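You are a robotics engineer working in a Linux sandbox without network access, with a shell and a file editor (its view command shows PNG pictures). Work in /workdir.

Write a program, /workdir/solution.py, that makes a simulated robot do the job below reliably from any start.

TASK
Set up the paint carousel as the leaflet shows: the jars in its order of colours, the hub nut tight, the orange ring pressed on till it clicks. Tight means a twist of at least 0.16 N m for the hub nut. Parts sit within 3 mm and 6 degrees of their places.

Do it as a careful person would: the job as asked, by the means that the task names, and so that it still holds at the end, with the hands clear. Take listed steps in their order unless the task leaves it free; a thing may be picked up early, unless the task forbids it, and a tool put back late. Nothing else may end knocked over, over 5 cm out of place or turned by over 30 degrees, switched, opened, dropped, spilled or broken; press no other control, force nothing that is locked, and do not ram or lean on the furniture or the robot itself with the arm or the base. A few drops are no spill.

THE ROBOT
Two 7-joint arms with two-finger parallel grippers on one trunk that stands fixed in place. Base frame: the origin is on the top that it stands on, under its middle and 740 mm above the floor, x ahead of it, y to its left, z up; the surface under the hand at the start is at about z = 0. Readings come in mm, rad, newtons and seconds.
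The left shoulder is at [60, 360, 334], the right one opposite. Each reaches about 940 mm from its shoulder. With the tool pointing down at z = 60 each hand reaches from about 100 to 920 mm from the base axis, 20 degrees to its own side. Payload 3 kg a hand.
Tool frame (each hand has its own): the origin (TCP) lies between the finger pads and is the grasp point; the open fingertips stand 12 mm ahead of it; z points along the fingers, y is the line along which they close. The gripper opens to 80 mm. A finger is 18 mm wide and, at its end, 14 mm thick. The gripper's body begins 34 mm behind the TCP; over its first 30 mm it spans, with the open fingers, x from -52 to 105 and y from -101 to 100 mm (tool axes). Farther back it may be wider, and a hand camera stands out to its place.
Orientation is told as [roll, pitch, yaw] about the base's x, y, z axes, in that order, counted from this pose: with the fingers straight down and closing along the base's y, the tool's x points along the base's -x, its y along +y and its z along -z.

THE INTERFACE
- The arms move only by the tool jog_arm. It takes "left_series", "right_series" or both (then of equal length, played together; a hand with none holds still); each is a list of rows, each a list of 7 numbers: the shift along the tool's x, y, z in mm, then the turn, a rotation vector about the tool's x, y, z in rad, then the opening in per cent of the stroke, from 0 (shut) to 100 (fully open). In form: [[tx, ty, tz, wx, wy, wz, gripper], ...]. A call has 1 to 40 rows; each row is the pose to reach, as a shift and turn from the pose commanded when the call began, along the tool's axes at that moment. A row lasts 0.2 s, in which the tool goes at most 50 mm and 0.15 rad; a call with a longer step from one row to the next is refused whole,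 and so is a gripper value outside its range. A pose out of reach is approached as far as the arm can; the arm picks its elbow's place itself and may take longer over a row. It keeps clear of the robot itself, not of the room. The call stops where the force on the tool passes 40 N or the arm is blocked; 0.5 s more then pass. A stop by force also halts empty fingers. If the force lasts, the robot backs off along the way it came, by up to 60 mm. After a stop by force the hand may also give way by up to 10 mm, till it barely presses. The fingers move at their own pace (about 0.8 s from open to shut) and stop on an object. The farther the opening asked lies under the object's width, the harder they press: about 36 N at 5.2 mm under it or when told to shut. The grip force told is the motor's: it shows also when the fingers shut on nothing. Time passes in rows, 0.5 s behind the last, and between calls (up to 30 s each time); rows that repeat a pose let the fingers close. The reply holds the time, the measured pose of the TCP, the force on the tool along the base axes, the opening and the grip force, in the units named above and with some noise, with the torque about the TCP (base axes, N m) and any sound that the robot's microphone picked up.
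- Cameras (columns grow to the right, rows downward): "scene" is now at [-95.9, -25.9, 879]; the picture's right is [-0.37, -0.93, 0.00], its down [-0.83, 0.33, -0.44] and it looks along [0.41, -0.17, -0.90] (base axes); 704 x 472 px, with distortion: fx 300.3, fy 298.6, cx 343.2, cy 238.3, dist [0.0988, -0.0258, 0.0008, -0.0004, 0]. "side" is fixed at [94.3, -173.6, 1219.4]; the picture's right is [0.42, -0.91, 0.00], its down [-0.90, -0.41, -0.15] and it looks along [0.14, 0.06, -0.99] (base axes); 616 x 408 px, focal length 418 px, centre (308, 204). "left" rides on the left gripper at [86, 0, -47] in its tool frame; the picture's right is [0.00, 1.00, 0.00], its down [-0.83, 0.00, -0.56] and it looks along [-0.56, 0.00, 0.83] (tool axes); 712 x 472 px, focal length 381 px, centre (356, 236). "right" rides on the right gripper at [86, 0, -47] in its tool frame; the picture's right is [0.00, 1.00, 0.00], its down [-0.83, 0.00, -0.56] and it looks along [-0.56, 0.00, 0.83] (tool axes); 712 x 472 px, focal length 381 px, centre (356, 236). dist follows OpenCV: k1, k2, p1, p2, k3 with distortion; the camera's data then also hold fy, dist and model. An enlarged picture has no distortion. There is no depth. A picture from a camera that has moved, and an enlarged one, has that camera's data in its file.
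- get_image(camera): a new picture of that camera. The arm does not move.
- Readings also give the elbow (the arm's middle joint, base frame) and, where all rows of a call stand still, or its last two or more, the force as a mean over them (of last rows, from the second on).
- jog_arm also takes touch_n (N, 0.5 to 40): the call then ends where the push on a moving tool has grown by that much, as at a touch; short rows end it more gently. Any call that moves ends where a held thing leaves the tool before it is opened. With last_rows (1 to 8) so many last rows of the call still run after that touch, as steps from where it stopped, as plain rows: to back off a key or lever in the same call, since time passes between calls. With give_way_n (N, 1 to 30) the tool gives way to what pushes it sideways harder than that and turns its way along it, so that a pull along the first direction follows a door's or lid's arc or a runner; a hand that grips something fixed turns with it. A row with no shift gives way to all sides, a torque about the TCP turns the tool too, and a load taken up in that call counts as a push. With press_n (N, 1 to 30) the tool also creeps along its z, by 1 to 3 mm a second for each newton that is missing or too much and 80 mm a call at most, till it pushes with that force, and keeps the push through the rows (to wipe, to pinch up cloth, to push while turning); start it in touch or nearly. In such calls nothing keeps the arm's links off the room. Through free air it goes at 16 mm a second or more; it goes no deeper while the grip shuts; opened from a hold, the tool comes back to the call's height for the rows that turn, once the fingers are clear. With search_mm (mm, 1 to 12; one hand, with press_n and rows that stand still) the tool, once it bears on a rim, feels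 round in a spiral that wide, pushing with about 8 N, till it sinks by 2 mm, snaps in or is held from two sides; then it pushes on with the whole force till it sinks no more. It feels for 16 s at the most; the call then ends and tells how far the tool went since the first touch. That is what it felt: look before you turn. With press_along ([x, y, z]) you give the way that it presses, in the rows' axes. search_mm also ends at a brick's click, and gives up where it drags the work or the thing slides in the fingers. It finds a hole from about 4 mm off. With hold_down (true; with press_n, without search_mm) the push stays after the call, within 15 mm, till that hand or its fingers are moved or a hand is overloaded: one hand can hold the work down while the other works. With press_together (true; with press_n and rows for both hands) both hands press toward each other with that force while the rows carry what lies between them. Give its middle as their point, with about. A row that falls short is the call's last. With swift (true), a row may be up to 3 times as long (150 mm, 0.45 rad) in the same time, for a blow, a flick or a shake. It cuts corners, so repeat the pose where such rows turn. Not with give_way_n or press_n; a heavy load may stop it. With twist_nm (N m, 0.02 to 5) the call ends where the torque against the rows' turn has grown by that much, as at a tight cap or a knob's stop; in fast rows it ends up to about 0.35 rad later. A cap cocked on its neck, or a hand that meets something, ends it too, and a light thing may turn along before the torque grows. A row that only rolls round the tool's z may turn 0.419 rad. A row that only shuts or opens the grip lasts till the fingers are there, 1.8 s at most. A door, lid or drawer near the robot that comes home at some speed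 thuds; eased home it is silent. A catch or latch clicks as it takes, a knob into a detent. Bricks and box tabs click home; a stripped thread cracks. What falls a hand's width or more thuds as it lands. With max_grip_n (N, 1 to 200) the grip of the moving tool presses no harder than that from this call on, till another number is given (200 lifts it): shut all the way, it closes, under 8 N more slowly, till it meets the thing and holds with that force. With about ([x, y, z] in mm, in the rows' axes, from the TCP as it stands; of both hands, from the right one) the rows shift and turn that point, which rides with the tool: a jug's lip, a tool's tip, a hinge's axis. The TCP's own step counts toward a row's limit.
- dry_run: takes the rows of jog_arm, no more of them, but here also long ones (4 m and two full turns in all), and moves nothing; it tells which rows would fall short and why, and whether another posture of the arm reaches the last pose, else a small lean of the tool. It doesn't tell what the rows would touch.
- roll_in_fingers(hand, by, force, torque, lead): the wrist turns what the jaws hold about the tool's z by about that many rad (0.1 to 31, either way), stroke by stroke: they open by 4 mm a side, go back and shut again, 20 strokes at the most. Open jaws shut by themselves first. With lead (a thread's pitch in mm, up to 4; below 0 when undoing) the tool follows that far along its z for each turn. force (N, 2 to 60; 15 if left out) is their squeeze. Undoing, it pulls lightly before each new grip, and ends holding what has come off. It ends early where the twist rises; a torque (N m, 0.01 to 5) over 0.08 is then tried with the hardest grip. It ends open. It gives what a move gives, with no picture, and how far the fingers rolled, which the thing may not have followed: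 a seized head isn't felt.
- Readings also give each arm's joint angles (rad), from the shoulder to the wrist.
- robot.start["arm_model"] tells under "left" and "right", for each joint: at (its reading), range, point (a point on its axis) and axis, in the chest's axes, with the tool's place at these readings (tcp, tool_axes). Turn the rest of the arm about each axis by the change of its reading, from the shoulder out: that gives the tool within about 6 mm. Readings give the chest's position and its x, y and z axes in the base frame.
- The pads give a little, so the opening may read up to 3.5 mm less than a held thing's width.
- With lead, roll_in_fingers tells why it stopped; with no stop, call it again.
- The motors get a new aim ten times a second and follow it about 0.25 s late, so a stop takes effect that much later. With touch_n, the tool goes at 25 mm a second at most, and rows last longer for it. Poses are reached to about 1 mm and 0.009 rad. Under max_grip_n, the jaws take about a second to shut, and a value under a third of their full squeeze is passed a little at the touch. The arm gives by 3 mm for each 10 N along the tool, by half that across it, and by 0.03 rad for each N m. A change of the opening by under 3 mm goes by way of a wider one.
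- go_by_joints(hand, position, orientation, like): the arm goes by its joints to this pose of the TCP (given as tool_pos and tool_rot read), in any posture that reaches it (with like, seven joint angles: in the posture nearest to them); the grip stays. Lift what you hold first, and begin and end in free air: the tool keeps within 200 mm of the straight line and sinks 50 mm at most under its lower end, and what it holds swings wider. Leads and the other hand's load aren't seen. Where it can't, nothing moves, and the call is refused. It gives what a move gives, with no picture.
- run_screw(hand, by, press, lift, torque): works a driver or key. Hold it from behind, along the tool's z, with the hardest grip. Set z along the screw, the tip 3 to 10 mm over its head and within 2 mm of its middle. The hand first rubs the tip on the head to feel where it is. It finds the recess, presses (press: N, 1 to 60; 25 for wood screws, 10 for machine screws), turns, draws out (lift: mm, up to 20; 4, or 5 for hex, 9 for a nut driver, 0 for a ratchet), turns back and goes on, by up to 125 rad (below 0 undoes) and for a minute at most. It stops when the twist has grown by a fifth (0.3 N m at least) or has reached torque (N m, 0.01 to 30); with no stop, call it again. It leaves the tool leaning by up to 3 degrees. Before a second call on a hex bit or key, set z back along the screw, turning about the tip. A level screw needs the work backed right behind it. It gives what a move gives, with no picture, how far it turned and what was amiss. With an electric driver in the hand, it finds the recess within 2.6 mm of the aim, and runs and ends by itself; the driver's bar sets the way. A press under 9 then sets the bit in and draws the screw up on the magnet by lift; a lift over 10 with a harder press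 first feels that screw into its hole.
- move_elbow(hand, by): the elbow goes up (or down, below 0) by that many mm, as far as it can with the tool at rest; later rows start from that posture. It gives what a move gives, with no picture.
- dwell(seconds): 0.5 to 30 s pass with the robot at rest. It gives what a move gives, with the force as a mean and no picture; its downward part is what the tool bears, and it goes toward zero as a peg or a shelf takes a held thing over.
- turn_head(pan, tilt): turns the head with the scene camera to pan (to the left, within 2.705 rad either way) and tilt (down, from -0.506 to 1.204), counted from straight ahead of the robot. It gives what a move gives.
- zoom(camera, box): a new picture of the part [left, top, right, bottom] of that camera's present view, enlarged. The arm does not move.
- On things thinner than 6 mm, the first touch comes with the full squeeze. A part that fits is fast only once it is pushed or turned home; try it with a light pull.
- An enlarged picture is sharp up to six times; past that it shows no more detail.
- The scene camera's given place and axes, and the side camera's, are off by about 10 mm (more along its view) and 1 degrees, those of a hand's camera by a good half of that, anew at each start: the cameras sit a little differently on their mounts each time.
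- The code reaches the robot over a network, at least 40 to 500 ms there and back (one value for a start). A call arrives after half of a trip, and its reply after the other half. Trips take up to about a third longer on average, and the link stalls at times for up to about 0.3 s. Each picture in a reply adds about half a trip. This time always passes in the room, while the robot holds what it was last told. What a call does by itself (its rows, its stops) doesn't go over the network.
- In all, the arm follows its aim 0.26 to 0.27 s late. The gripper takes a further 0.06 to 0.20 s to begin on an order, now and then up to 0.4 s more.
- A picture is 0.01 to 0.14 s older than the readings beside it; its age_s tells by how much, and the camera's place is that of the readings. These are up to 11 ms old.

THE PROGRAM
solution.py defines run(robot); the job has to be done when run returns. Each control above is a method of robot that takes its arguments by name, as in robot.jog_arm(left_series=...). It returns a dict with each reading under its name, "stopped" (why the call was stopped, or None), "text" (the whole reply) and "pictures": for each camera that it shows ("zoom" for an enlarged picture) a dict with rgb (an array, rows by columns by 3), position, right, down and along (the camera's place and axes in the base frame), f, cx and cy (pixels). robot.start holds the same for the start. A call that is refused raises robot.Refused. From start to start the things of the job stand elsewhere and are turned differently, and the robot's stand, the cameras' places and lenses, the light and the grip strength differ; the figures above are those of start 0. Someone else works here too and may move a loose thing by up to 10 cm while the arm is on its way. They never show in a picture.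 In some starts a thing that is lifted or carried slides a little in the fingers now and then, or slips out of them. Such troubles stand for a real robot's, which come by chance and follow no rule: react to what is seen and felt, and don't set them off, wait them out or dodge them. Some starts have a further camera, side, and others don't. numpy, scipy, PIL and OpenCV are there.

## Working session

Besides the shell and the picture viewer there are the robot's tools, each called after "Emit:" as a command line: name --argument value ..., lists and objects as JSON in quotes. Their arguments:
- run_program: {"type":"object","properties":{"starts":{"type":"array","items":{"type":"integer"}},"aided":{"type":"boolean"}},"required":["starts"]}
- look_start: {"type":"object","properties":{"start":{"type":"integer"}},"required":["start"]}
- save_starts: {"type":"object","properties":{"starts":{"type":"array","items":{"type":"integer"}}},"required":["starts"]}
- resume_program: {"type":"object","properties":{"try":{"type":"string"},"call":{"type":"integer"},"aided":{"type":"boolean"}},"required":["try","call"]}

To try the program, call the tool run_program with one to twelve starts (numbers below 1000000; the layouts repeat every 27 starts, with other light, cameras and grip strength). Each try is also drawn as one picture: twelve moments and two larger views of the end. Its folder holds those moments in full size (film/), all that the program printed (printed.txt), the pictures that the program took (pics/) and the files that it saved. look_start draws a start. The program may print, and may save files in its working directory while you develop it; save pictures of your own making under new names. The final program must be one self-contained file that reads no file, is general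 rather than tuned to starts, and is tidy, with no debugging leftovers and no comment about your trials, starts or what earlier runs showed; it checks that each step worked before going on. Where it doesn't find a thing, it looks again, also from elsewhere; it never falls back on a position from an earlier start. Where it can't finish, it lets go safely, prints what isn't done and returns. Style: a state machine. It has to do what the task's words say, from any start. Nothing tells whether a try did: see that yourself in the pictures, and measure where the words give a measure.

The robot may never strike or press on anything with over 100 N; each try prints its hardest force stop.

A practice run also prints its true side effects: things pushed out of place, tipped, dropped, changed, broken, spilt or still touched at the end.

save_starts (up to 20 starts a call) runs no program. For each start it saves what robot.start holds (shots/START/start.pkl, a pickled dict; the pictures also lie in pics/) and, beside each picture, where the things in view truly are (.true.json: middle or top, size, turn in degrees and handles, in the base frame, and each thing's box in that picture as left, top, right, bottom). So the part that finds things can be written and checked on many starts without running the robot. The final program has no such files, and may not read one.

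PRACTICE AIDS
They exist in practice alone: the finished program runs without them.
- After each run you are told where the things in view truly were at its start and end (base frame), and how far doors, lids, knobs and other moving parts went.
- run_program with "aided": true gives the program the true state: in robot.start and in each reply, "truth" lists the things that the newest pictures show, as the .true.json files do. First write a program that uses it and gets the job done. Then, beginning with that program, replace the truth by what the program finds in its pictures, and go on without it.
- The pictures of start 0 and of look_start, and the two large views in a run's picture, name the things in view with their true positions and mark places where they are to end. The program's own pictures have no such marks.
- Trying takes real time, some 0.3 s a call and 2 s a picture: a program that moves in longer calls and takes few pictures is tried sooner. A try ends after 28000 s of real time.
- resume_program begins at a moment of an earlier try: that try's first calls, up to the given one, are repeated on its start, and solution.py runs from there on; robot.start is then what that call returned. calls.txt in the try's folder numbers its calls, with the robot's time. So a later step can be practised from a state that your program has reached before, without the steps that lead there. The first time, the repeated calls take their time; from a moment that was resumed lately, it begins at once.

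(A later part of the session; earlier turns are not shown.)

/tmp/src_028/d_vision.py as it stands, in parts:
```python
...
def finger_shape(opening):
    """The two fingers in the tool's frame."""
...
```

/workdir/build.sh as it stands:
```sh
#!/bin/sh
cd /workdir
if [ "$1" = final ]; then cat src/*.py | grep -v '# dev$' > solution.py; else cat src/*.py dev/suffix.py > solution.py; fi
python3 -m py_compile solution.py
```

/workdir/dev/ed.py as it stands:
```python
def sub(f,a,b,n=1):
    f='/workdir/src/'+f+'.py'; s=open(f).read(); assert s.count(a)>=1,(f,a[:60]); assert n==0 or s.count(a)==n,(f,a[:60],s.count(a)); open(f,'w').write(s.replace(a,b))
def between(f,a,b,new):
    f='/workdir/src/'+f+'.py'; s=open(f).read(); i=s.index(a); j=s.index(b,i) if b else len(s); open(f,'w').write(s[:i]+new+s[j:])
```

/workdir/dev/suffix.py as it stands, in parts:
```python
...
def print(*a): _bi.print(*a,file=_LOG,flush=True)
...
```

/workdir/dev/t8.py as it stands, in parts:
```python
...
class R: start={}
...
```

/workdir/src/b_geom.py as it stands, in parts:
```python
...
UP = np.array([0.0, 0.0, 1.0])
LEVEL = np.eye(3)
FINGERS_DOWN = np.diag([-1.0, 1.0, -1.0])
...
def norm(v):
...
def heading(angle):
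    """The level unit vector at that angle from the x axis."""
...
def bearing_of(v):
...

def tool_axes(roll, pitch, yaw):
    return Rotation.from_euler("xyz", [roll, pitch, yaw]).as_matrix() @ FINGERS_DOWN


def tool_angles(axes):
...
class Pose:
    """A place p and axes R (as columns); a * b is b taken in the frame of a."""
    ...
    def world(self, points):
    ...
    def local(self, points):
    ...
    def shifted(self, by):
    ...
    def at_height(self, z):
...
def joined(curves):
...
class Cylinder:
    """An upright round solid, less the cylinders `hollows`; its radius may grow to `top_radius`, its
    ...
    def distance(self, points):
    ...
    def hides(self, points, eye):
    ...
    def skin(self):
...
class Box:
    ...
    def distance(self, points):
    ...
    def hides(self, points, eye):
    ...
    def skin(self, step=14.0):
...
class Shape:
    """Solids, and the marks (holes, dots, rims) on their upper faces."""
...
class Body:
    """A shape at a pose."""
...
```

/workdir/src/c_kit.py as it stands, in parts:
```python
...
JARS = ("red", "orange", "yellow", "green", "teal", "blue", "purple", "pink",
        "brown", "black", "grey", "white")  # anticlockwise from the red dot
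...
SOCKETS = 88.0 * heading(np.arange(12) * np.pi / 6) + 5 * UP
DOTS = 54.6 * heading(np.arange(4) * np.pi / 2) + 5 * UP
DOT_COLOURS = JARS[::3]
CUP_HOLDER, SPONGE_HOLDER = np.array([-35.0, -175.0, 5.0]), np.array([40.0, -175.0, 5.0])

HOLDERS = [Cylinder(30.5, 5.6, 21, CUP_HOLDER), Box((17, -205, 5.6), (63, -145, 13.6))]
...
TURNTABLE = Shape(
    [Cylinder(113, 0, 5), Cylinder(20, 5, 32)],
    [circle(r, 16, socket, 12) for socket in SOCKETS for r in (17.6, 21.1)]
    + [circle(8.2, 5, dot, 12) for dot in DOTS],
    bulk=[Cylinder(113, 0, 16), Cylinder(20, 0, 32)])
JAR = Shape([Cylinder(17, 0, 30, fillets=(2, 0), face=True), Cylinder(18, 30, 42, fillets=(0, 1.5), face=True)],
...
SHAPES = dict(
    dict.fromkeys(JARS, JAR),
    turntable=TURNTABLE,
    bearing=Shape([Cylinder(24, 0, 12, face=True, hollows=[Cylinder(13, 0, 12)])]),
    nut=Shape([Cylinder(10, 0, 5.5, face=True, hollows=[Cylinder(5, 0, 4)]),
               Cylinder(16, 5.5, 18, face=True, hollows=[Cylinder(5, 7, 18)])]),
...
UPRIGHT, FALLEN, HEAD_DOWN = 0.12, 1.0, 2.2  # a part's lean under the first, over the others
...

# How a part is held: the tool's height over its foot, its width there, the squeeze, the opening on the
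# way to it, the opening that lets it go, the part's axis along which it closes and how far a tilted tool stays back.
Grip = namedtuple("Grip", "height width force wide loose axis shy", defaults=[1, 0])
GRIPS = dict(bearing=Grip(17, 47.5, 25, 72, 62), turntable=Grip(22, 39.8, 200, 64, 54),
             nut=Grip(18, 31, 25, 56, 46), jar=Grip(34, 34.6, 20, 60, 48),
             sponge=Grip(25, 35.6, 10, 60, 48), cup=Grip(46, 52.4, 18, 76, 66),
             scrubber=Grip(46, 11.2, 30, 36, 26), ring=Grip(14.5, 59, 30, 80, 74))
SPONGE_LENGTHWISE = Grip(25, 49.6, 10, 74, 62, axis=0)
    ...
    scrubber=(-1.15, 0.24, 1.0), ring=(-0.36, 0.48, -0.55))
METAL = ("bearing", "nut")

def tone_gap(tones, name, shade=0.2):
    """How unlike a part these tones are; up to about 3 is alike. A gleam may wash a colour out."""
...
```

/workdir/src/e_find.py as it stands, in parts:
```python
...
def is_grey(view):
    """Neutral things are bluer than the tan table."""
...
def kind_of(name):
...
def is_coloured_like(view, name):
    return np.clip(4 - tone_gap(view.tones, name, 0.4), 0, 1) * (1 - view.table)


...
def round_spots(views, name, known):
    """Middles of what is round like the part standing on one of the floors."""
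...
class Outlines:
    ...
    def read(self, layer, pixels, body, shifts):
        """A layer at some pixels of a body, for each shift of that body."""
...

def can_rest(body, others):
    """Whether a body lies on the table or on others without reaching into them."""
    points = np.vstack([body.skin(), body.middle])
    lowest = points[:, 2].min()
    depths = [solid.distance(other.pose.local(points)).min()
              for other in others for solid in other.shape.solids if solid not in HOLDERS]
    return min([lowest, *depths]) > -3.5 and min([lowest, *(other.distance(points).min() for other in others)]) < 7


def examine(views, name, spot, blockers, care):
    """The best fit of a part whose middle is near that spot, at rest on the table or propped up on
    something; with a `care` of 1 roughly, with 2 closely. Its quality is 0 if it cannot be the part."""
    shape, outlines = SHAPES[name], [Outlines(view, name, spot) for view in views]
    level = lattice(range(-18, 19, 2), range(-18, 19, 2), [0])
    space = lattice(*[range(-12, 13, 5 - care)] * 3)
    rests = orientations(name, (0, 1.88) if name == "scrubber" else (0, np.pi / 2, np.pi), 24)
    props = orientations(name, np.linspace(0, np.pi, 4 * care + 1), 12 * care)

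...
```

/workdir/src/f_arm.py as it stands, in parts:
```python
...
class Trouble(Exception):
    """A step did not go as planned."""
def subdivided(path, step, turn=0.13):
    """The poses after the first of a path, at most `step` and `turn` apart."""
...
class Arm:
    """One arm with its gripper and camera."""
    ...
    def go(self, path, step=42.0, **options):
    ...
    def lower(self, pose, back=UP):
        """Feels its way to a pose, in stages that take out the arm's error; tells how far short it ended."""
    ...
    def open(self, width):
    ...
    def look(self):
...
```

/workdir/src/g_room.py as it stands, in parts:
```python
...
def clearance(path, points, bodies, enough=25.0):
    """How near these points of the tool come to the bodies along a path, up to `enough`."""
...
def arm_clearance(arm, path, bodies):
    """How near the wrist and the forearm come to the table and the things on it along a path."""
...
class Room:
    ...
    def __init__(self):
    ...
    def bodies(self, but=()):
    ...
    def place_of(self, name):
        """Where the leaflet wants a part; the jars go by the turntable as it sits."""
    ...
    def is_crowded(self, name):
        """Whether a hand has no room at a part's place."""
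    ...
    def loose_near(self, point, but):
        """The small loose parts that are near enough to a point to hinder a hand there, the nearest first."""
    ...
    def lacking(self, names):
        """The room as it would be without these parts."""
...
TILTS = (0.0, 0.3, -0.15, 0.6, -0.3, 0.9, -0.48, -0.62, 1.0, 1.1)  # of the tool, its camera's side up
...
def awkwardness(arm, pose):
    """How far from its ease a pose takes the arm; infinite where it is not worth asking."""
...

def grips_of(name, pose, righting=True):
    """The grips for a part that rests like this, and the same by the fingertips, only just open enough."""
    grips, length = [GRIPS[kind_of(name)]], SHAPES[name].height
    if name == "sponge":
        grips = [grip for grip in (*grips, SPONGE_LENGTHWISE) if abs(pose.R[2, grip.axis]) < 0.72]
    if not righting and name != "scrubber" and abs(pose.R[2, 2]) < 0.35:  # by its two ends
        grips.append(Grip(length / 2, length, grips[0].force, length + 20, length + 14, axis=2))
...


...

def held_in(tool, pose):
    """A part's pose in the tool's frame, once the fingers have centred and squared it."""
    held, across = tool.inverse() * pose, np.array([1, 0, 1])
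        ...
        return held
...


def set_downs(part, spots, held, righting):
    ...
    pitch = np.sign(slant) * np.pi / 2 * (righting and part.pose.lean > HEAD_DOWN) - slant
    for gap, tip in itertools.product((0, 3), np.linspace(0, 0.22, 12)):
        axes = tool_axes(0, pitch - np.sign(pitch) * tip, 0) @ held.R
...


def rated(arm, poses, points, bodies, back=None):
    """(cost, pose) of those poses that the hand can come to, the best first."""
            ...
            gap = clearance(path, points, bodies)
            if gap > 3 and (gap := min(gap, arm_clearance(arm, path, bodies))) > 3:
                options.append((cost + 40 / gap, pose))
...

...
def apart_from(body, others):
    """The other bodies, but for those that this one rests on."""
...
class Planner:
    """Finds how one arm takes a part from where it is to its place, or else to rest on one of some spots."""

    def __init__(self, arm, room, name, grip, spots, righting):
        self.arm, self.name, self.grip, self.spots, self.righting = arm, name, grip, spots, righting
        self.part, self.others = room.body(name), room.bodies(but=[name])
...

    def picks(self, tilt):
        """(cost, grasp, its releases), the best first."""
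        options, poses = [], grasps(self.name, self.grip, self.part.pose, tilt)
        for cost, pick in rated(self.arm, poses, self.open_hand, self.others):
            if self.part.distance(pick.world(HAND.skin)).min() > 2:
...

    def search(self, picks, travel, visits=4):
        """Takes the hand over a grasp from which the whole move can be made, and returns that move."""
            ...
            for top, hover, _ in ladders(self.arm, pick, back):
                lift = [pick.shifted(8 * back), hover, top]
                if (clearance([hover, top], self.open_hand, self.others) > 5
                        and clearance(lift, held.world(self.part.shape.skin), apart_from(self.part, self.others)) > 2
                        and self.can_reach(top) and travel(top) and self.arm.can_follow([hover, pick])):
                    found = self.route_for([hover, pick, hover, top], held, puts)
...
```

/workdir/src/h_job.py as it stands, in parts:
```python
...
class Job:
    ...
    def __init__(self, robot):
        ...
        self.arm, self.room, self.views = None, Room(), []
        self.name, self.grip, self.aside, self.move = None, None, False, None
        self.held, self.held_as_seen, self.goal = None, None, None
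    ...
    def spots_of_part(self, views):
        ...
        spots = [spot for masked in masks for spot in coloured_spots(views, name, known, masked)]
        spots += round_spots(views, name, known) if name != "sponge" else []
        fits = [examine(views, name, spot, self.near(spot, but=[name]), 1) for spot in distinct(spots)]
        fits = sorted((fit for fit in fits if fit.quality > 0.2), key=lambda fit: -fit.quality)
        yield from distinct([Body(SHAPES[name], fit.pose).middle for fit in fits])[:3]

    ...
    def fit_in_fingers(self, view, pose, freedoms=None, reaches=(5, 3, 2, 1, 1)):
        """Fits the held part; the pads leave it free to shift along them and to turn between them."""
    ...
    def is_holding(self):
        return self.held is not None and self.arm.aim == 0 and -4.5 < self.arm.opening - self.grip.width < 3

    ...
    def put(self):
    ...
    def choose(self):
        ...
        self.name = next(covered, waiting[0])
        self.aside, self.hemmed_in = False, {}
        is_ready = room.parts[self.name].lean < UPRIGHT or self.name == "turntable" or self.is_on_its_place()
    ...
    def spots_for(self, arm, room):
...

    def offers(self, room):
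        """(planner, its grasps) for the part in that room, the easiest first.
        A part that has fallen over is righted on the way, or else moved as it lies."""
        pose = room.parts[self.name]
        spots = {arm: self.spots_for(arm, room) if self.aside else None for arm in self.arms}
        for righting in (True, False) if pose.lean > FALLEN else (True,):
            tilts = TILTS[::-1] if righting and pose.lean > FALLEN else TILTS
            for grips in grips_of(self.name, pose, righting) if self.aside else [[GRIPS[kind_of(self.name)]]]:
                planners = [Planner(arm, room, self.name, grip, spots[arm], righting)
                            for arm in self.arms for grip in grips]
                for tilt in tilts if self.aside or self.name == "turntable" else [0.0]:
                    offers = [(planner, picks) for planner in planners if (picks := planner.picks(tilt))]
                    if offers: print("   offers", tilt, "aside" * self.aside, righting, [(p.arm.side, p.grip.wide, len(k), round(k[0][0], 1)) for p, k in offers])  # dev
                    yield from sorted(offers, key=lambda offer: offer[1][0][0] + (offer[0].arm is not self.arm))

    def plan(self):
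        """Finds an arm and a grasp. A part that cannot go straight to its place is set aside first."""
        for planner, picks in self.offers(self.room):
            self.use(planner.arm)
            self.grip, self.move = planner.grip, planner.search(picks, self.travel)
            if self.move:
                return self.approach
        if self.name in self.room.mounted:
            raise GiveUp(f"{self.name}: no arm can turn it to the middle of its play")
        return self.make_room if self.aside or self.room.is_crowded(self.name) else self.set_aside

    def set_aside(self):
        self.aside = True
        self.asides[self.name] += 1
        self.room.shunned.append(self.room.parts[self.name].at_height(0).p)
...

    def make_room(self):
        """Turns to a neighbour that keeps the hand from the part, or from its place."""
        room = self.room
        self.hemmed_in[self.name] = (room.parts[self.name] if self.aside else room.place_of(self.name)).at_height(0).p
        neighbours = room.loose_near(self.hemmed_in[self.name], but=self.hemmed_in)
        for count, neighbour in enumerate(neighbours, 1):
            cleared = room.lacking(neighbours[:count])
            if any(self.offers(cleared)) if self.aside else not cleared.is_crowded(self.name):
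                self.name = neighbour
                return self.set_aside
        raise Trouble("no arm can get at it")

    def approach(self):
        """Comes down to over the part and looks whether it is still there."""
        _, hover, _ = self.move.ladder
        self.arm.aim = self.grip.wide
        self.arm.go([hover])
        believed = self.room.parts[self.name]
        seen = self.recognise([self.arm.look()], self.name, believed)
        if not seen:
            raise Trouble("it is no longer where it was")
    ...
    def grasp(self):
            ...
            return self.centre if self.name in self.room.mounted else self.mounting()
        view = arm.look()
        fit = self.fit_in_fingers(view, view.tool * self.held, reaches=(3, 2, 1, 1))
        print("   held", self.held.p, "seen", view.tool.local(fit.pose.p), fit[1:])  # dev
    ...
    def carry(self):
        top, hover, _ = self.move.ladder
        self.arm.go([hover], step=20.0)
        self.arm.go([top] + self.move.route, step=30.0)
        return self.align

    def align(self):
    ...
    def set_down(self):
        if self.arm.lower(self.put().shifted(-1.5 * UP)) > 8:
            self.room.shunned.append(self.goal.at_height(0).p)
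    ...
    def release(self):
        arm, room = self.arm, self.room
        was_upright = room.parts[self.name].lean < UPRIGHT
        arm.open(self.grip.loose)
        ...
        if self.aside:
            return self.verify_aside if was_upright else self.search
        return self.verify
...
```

```bash
cd /workdir && cp -r src dev/src_037 && cat > /tmp/e1.py <<'E'
exec(open('dev/ed.py').read())
sub('c_kit',"bulk=[Cylinder(113, 0, 16), Cylinder(20, 0, 32)])","bulk=[Cylinder(113, 0, 5), Cylinder(20, 0, 32), *(Cylinder(21.1, 0, 16, socket) for socket in SOCKETS)])")
between('c_kit',"# How a part is held:","GRIPS = dict",'''# How a part is held: the tool's height over its foot, its width there, the squeeze, the opening on the
# way to it, the opening that lets it go, the part's axis along which it closes, how far a tilted tool
# stays back, and whether it is a rough grip, which leaves open how the part comes to lie in the fingers.
Grip = namedtuple("Grip", "height width force wide loose axis shy rough", defaults=[1, 0, False])
''')
sub('b_geom','''def tool_axes(roll, pitch, yaw):
    return Rotation.from_euler("xyz", [roll, pitch, yaw]).as_matrix() @ FINGERS_DOWN''','''def tool_axes(roll, pitch, yaw):
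    return Rotation.from_euler("xyz", np.stack([roll, pitch, yaw], -1)).as_matrix() @ FINGERS_DOWN''')
between('g_room',"def grips_of(","def held_in(",'''def grips_of(name, pose):
    """The grips for a part that rests like this, and the same by the fingertips, only just open enough."""
    grips = [GRIPS[kind_of(name)]]
    if name == "sponge":
        grips = [grip for grip in (*grips, SPONGE_LENGTHWISE) if abs(pose.R[2, grip.axis]) < 0.72]
    return grips, [grip._replace(wide=grip.width + 9, loose=grip.width + 9, shy=10) for grip in grips]


def grasps(name, grip, pose, tilt):
    """Poses of the tool that hold a part with that grip, however it rests."""
    height, lowest = SHAPES[name].height, Body(SHAPES[name], pose).skin()[:, 2].min()
    along = height - grip.height if pose.lean > HEAD_DOWN else min(grip.height, height + 5 * pose.R[2, 2])
    point = pose.world(along * UP)
    point[2] = max(point[2], 2.5 + 12 * np.cos(tilt) + 9 * abs(np.sin(tilt)))
    if name == "sponge":
        yaw, count = bearing_of(pose.R[:, grip.axis]) - np.pi / 2, 2
    else:
        yaw, count = (bearing_of(pose.R[:, 2]), 2) if np.sin(pose.lean) > UPRIGHT else (pose.yaw, 24)
    lifts = (0, 5) if 2 < lowest and point[2] < lowest + 22 else (0,)
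    turns = [tool_axes(0, tilt, yaw + k * 2 * np.pi / count) for k in range(count)]
    return [Pose(point + lift * UP - grip.shy * abs(np.sin(tilt)) * axes[:, 2], axes) for lift in lifts for axes in turns]


def chords(part, points, directions):
    """The length of a part along lines through these points, and how far along each its middle is."""
    steps = np.arange(-64, 65, 2.0)
    inside = np.clip(0.5 - part.distance(points[:, None] + steps[:, None] * directions[:, None]) / 2, 0, 1)
    return 2 * inside.sum(1), inside @ steps / (inside.sum(1) + 1e-6)


def pinches(part, rng, count):
    """Random ways for the pads to meet a part where its two sides are about parallel:
    the points between them, the tool's axes, the widths and how badly each holds."""
    points = part.pose.world(rng.uniform(part.shape.skin.min(0), part.shape.skin.max(0), (count, 3)))
    axes = tool_axes(rng.normal(0, 0.3, count), rng.triangular(-0.7, 0, 1.4, count), rng.uniform(-np.pi, np.pi, count))
    width, middle = chords(part, points, axes[:, :, 1])
    around = np.array([chords(part, points + side * axes[:, :, k], axes[:, :, 1]) for k in (0, 2) for side in (-3, 3)])
    taper, skew = np.abs(around[:, 0] - width).max(0) / 3, np.abs(around[:, 1] - middle).max(0) / 3
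    points += middle[:, None] * axes[:, :, 1]
    fault = 4 * taper + 4 * skew + norm(points - part.middle) / 8 + 3 * (1 + axes[:, 2, 2])
    good = (width > 9) & (taper < 0.8) & (skew < 0.9)
    return points[good], axes[good], width[good], fault[good]


def rough_grasps(part, others, force, rng):
    """(grip, pose) of grasps from any side, with hardly any room to spare, the best first."""
    batches = [pinches(part, rng, 4000) for _ in range(12)]
    points, axes, width, fault = (np.repeat(column, 4, 0) for column in joined(batches))
    on_pad = rng.uniform((-7, 0, -2), (7, 0, 9.5), points.shape)
    points -= np.einsum("nij,nj->ni", axes, on_pad)
    wide = np.minimum(width + rng.uniform(4, 18, len(width)), Arm.STROKE)
    finger = np.concatenate([solid.skin(6.0) for solid in finger_shape(0).solids[3:]])
    near, options = [part] + [body for body in others if body.distance(part.middle) < 80], []
    for batch in np.array_split(np.argsort(fault), len(fault) // 500 + 1):
        spread = finger + wide[batch, None, None] / 2 * LEVEL[1]
        tips = points[batch, None] + np.hstack([spread, spread * [1, -1, 1]]) @ axes[batch].transpose(0, 2, 1)
        gaps = tips[..., 2].min(1) - 1
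        for body in near:
            gaps[gaps > 0.5] = np.minimum(gaps[gaps > 0.5], body.distance(tips[gaps > 0.5]).min(1))
        options += [(fault[k] + max(on_pad[k, 2] - 5, 0) / 2 + 6 / gap, k) for k, gap in zip(batch, gaps) if gap > 0.5]
    for _, k in sorted(options):
        yield Grip(0, width[k], force, wide[k], wide[k] + 8, rough=True), Pose(points[k], axes[k])


''')
sub('g_room',"itertools.product((0, 3), np.linspace","itertools.product((0, 3) if righting else (0, 3, 8, 14), np.linspace")
sub('g_room',"def rated(arm, poses, points, bodies, back=None):","def rated(arm, poses, points, bodies, back=None, margin=3.0):")
sub('g_room',"if gap > 3 and (gap := min(gap, arm_clearance(arm, path, bodies))) > 3:","if gap > margin and (gap := min(gap, arm_clearance(arm, path, bodies))) > margin:")
sub('g_room','''    def __init__(self, arm, room, name, grip, spots, righting):
        self.arm, self.name, self.grip, self.spots, self.righting = arm, name, grip, spots, righting''','''    def __init__(self, arm, room, name, grip, spots, righting):
        self.arm, self.name, self.grip, self.spots, self.righting = arm, name, grip, spots, righting''')
sub('g_room','''    def picks(self, tilt):
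        """(cost, grasp, its releases), the best first."""
        options, poses = [], grasps(self.name, self.grip, self.part.pose, tilt)
        for cost, pick in rated(self.arm, poses, self.open_hand, self.others):''','''    def picks(self, poses):
        """(cost, grasp, its releases) for those of these poses that will do, the best first."""
        options = []
        for cost, pick in rated(self.arm, poses, self.open_hand, self.others, margin=0.5 if self.grip.rough else 3.0):''')
between('h_job',"    def offers(self, room):","    def plan(self):",'''    def offers(self, room):
        """(planner, its grasps) for the part in that room, the easiest first.
        A part that has fallen over is righted on the way, or else roughly moved as it lies."""
        spots = {arm: self.spots_for(arm, room) if self.aside else None for arm in self.arms}
        return itertools.islice(self.rough_offers(room, spots), 30) if self.rough else self.proper_offers(room, spots)

    def proper_offers(self, room, spots):
        name, pose = self.name, room.parts[self.name]
        tilts = TILTS[::-1] if pose.lean > FALLEN else TILTS
        for grips in grips_of(name, pose) if self.aside else [[GRIPS[kind_of(name)]]]:
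            planners = [Planner(arm, room, name, grip, spots[arm], righting=True) for arm in self.arms for grip in grips]
            for tilt in tilts if self.aside or name == "turntable" else [0.0]:
                offers = [(planner, picks) for planner in planners
                          if (picks := planner.picks(grasps(name, planner.grip, pose, tilt)))]
                if offers: print("   offers", tilt, "aside" * self.aside, [(p.arm.side, p.grip.wide, len(k), round(k[0][0], 1)) for p, k in offers])  # dev
                yield from sorted(offers, key=lambda offer: offer[1][0][0] + (offer[0].arm is not self.arm))

    def rough_offers(self, room, spots):
        name = self.name
        for grip, pose in rough_grasps(room.body(name), room.bodies(but=[name]), GRIPS[kind_of(name)].force, self.rng):
            for arm in sorted(self.arms, key=lambda arm: awkwardness(arm, pose)):
                if awkwardness(arm, pose) < 12:
                    planner = Planner(arm, room, name, grip, spots[arm], righting=False)
                    if picks := planner.picks([pose]):
                        print("   rough", arm.side, pose.p, tool_angles(pose.R), "w %.1f o %.1f c %.1f" % (grip.width, grip.wide, picks[0][0]))  # dev
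                        yield planner, picks

''')
between('h_job',"    def make_room(self):","    def approach(self):",'''    def make_room(self):
        """Turns to a neighbour that keeps the hand from the part, or from its place; else to rough grasps."""
        room = self.room
        self.hemmed_in[self.name] = (room.parts[self.name] if self.aside else room.place_of(self.name)).at_height(0).p
        neighbours = room.loose_near(self.hemmed_in[self.name], but=self.hemmed_in)

        def is_free_without(names):
            return any(self.offers(room.lacking(names))) if self.aside else not room.lacking(names).is_crowded(self.name)

        if neighbours and is_free_without(neighbours):
            count = next((k for k in range(1, len(neighbours)) if is_free_without(neighbours[:k])), len(neighbours))
            self.name = neighbours[count - 1]
            return self.set_aside
        if self.rough or not self.aside:
            raise Trouble("no arm can get at it")
        self.rough = True
        return self.plan

''')
sub('h_job','''    def set_aside(self):
        self.aside = True
''','''    def set_aside(self):
        self.aside, self.rough = True, False
''')
sub('h_job',"self.aside, self.hemmed_in = False, {}","self.aside, self.rough, self.hemmed_in = False, False, {}")
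sub('h_job',"self.name, self.grip, self.aside, self.move = None, None, False, None","self.name, self.grip, self.move = None, None, None\n        self.aside, self.rough, self.rng = False, False, np.random.default_rng(0)")
E
python3 /tmp/e1.py && ./build.sh && (timeout 570 python3 dev/fallen.py 1 4 12 13 15 20 22 24 25 26 31 32 34 38 42 45 49 52 53 55 56 61 64 70 71 74 75 80 84 86 88 > /tmp/f1.txt 2>&1 & timeout 570 python3 dev/fallen.py 2 0 4 10 11 13 15 21 22 25 29 32 33 40 41 43 45 47 48 52 53 54 60 61 66 78 82 83 84 88 > /tmp/f2.txt 2>&1; wait; cat /tmp/f1.txt /tmp/f2.txt)
```

```text
4 ring at 75,-146 r164 z22 L0.56 rel95 w [440.  -0.] 6s rin r r-0.2 t0.44 o69 c18
12 grey at 22,43 r48 z80 L1.54 rel100 w [480.  40.] 21s gre r r-0.1 t-0.01 o56 c15
13 orange at -84,43 r94 z86 L1.15 rel34 w [ 460. -320.] 20s ora r r0.2 t0.45 o61 c26
15 nut at 18,32 r36 z71 L0.00 rel-88 w [365. -16.] 2s nut l r0.0 t0.00 o56 c8
20 ring at 48,84 r97 z78 L0.27 rel-0 w [360. 100.] 8s rin l r-0.3 t0.15 o73 c11
22 nut at -43,75 r86 z71 L0.00 rel-98 w [365.  90.] 2s nut r r0.0 t0.00 o56 c10
24 ring at -124,-82 r148 z7 L0.00 rel12 w [ 196. -244.] 11s FAIL
25 teal at -42,10 r43 z80 L1.54 rel11 w [320. 140.] 21s tea l r0.0 t-0.03 o48 c20
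26 scrubber at -87,-148 r172 z13 L1.88 rel33 w [520. 200.] 7s scr l r-0.2 t0.25 o26 c19
31 orange at 10,47 r48 z80 L1.54 rel-153 w [ 400. -320.] 22s ora r r0.1 t0.01 o56 c13
32 sponge at -102,88 r135 z25 L1.57 rel15 w [460.  60.] 27s spo r r-0.1 t-0.27 o54 c19
34 scrubber at -30,-172 r175 z33 L2.62 rel130 w [ 500. -120.] 5s scr l r-0.0 t0.29 o57 c40
38 grey at 19,39 r43 z80 L1.54 rel10 w [ 380. -220.] 19s gre r r0.1 t0.40 o53 c46
42 brown at -36,-31 r48 z80 L1.54 rel-120 w [ 420. -280.] 23s bro r r-0.1 t-0.02 o50 c23
45 black at 41,-29 r50 z80 L1.54 rel104 w [280. 100.] 25s bla l r-0.1 t0.19 o58 c19
49 ring at -107,-101 r147 z7 L3.14 rel-175 w [ 213. -261.] 10s FAIL
52 sponge at -19,-34 r39 z75 L3.14 rel-57 w [400.  60.] 24s spo r r-0.1 t0.05 o58 c16
53 scrubber at 13,-137 r138 z19 L1.88 rel127 w [ 333. -296.] 7s FAIL
55 nut at 77,-43 r88 z71 L0.00 rel45 w [365. -16.] 2s nut r r0.0 t0.00 o56 c9
56 scrubber at 11,-139 r140 z19 L1.88 rel-63 w [480.  40.] 9s scr r r-0.0 t-0.40 o28 c26
61 nut at -44,76 r87 z71 L0.00 rel107 w [ 320. -159.] 2s nut l r0.0 t0.00 o56 c9
64 scrubber at 90,-157 r181 z16 L1.76 rel-129 w [480.  40.] 8s scr r r-0.1 t0.06 o55 c20
70 nut at 50,5 r51 z78 L1.57 rel-142 w [ 340. -220.] 17s nut l r0.2 t0.12 o35 c18
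71 white at 113,63 r129 z18 L1.54 rel-141 w [520. 400.] 126s cup l r0.0 t0.00 o76 c4 | whi l r-0.1 t0.71 o57 c32
74 orange at -41,10 r42 z80 L1.54 rel-116 w [ 380. -220.] 27s ora r r0.0 t-0.04 o59 c17
75 brown at -20,-43 r48 z87 L1.10 rel-81 w [ 520. -220.] 24s bro r r0.0 t0.16 o60 c20
80 ring at -84,-176 r195 z30 L1.57 rel-57 w [280. 100.] 12s rin l r-0.0 t-0.02 o76 c22
84 scrubber at -64,-213 r222 z13 L1.89 rel74 w [400.  80.] 7s scr l r0.1 t0.10 o25 c24
86 scrubber at -104,90 r137 z13 L1.89 rel116 w [ 460. -220.] 8s scr r r0.1 t-0.27 o29 c17
88 nut at -86,-101 r133 z9 L0.00 rel-54 w [ 234. -264.] 38s FAIL
failed 4 of 30 24 49 53 88
0 scrubber at 126,94 r157 z13 L1.89 rel110 w [400.  80.] 8s scr l r0.2 t-0.45 o23 c14
4 nut at -106,-92 r140 z9 L0.00 rel168 w [ 214. -254.] 51s FAIL
10 grey at -94,-100 r137 z18 L1.54 rel12 w [400. 380.] 12s gre l r0.1 t0.53 o48 c64
11 pink at 80,51 r95 z87 L1.97 rel-154 w [ 520. -280.] 24s pin r r0.0 t0.09 o52 c14
13 ring at 39,-158 r162 z25 L0.48 rel168 w [460.  -0.] 5s rin r r-0.2 t0.47 o69 c17
15 nut at -135,61 r149 z16 L1.57 rel-129 w [ 400. -320.] 9s nut r r-0.0 t0.46 o34 c18
21 scrubber at -46,146 r153 z13 L1.89 rel140 w [440.  80.] 7s scr l r0.1 t-0.21 o51 c11
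22 ring at -28,-138 r141 z35 L1.57 rel-174 w [500. 300.] 18s rin l r-0.0 t0.46 o72 c33
25 nut at -77,-43 r88 z71 L0.00 rel72 w [ 320. -159.] 2s nut l r0.0 t0.00 o56 c9
29 white at 42,-20 r46 z83 L0.00 rel56 w [340.  60.] 45s whi l r-0.1 t0.23 o47 c38
32 pink at -114,-74 r136 z18 L1.54 rel-86 w [ 206. -237.] 254s FAIL
33 ring at 5,-158 r158 z35 L1.57 rel-76 w [280. 100.] 21s rin r r-0.2 t0.31 o32 c24
40 brown at -115,-110 r159 z18 L1.54 rel152 w [480.  40.] 32s bro l r0.0 t0.01 o63 c26
41 ring at -11,-42 r43 z87 L2.44 rel172 w [460. -20.] 9s rin r r-0.0 t0.38 o72 c17
43 black at 18,-47 r51 z80 L1.54 rel-57 w [460. 380.] 25s bla l r-0.2 t-0.05 o62 c20
45 scrubber at 124,-30 r128 z13 L1.88 rel-117 w [420.  80.] 9s scr r r0.0 t-0.34 o29 c15
47 ring at -25,39 r46 z88 L0.78 rel173 w [ 400. -340.] 10s rin r r0.1 t0.26 o72 c22
```

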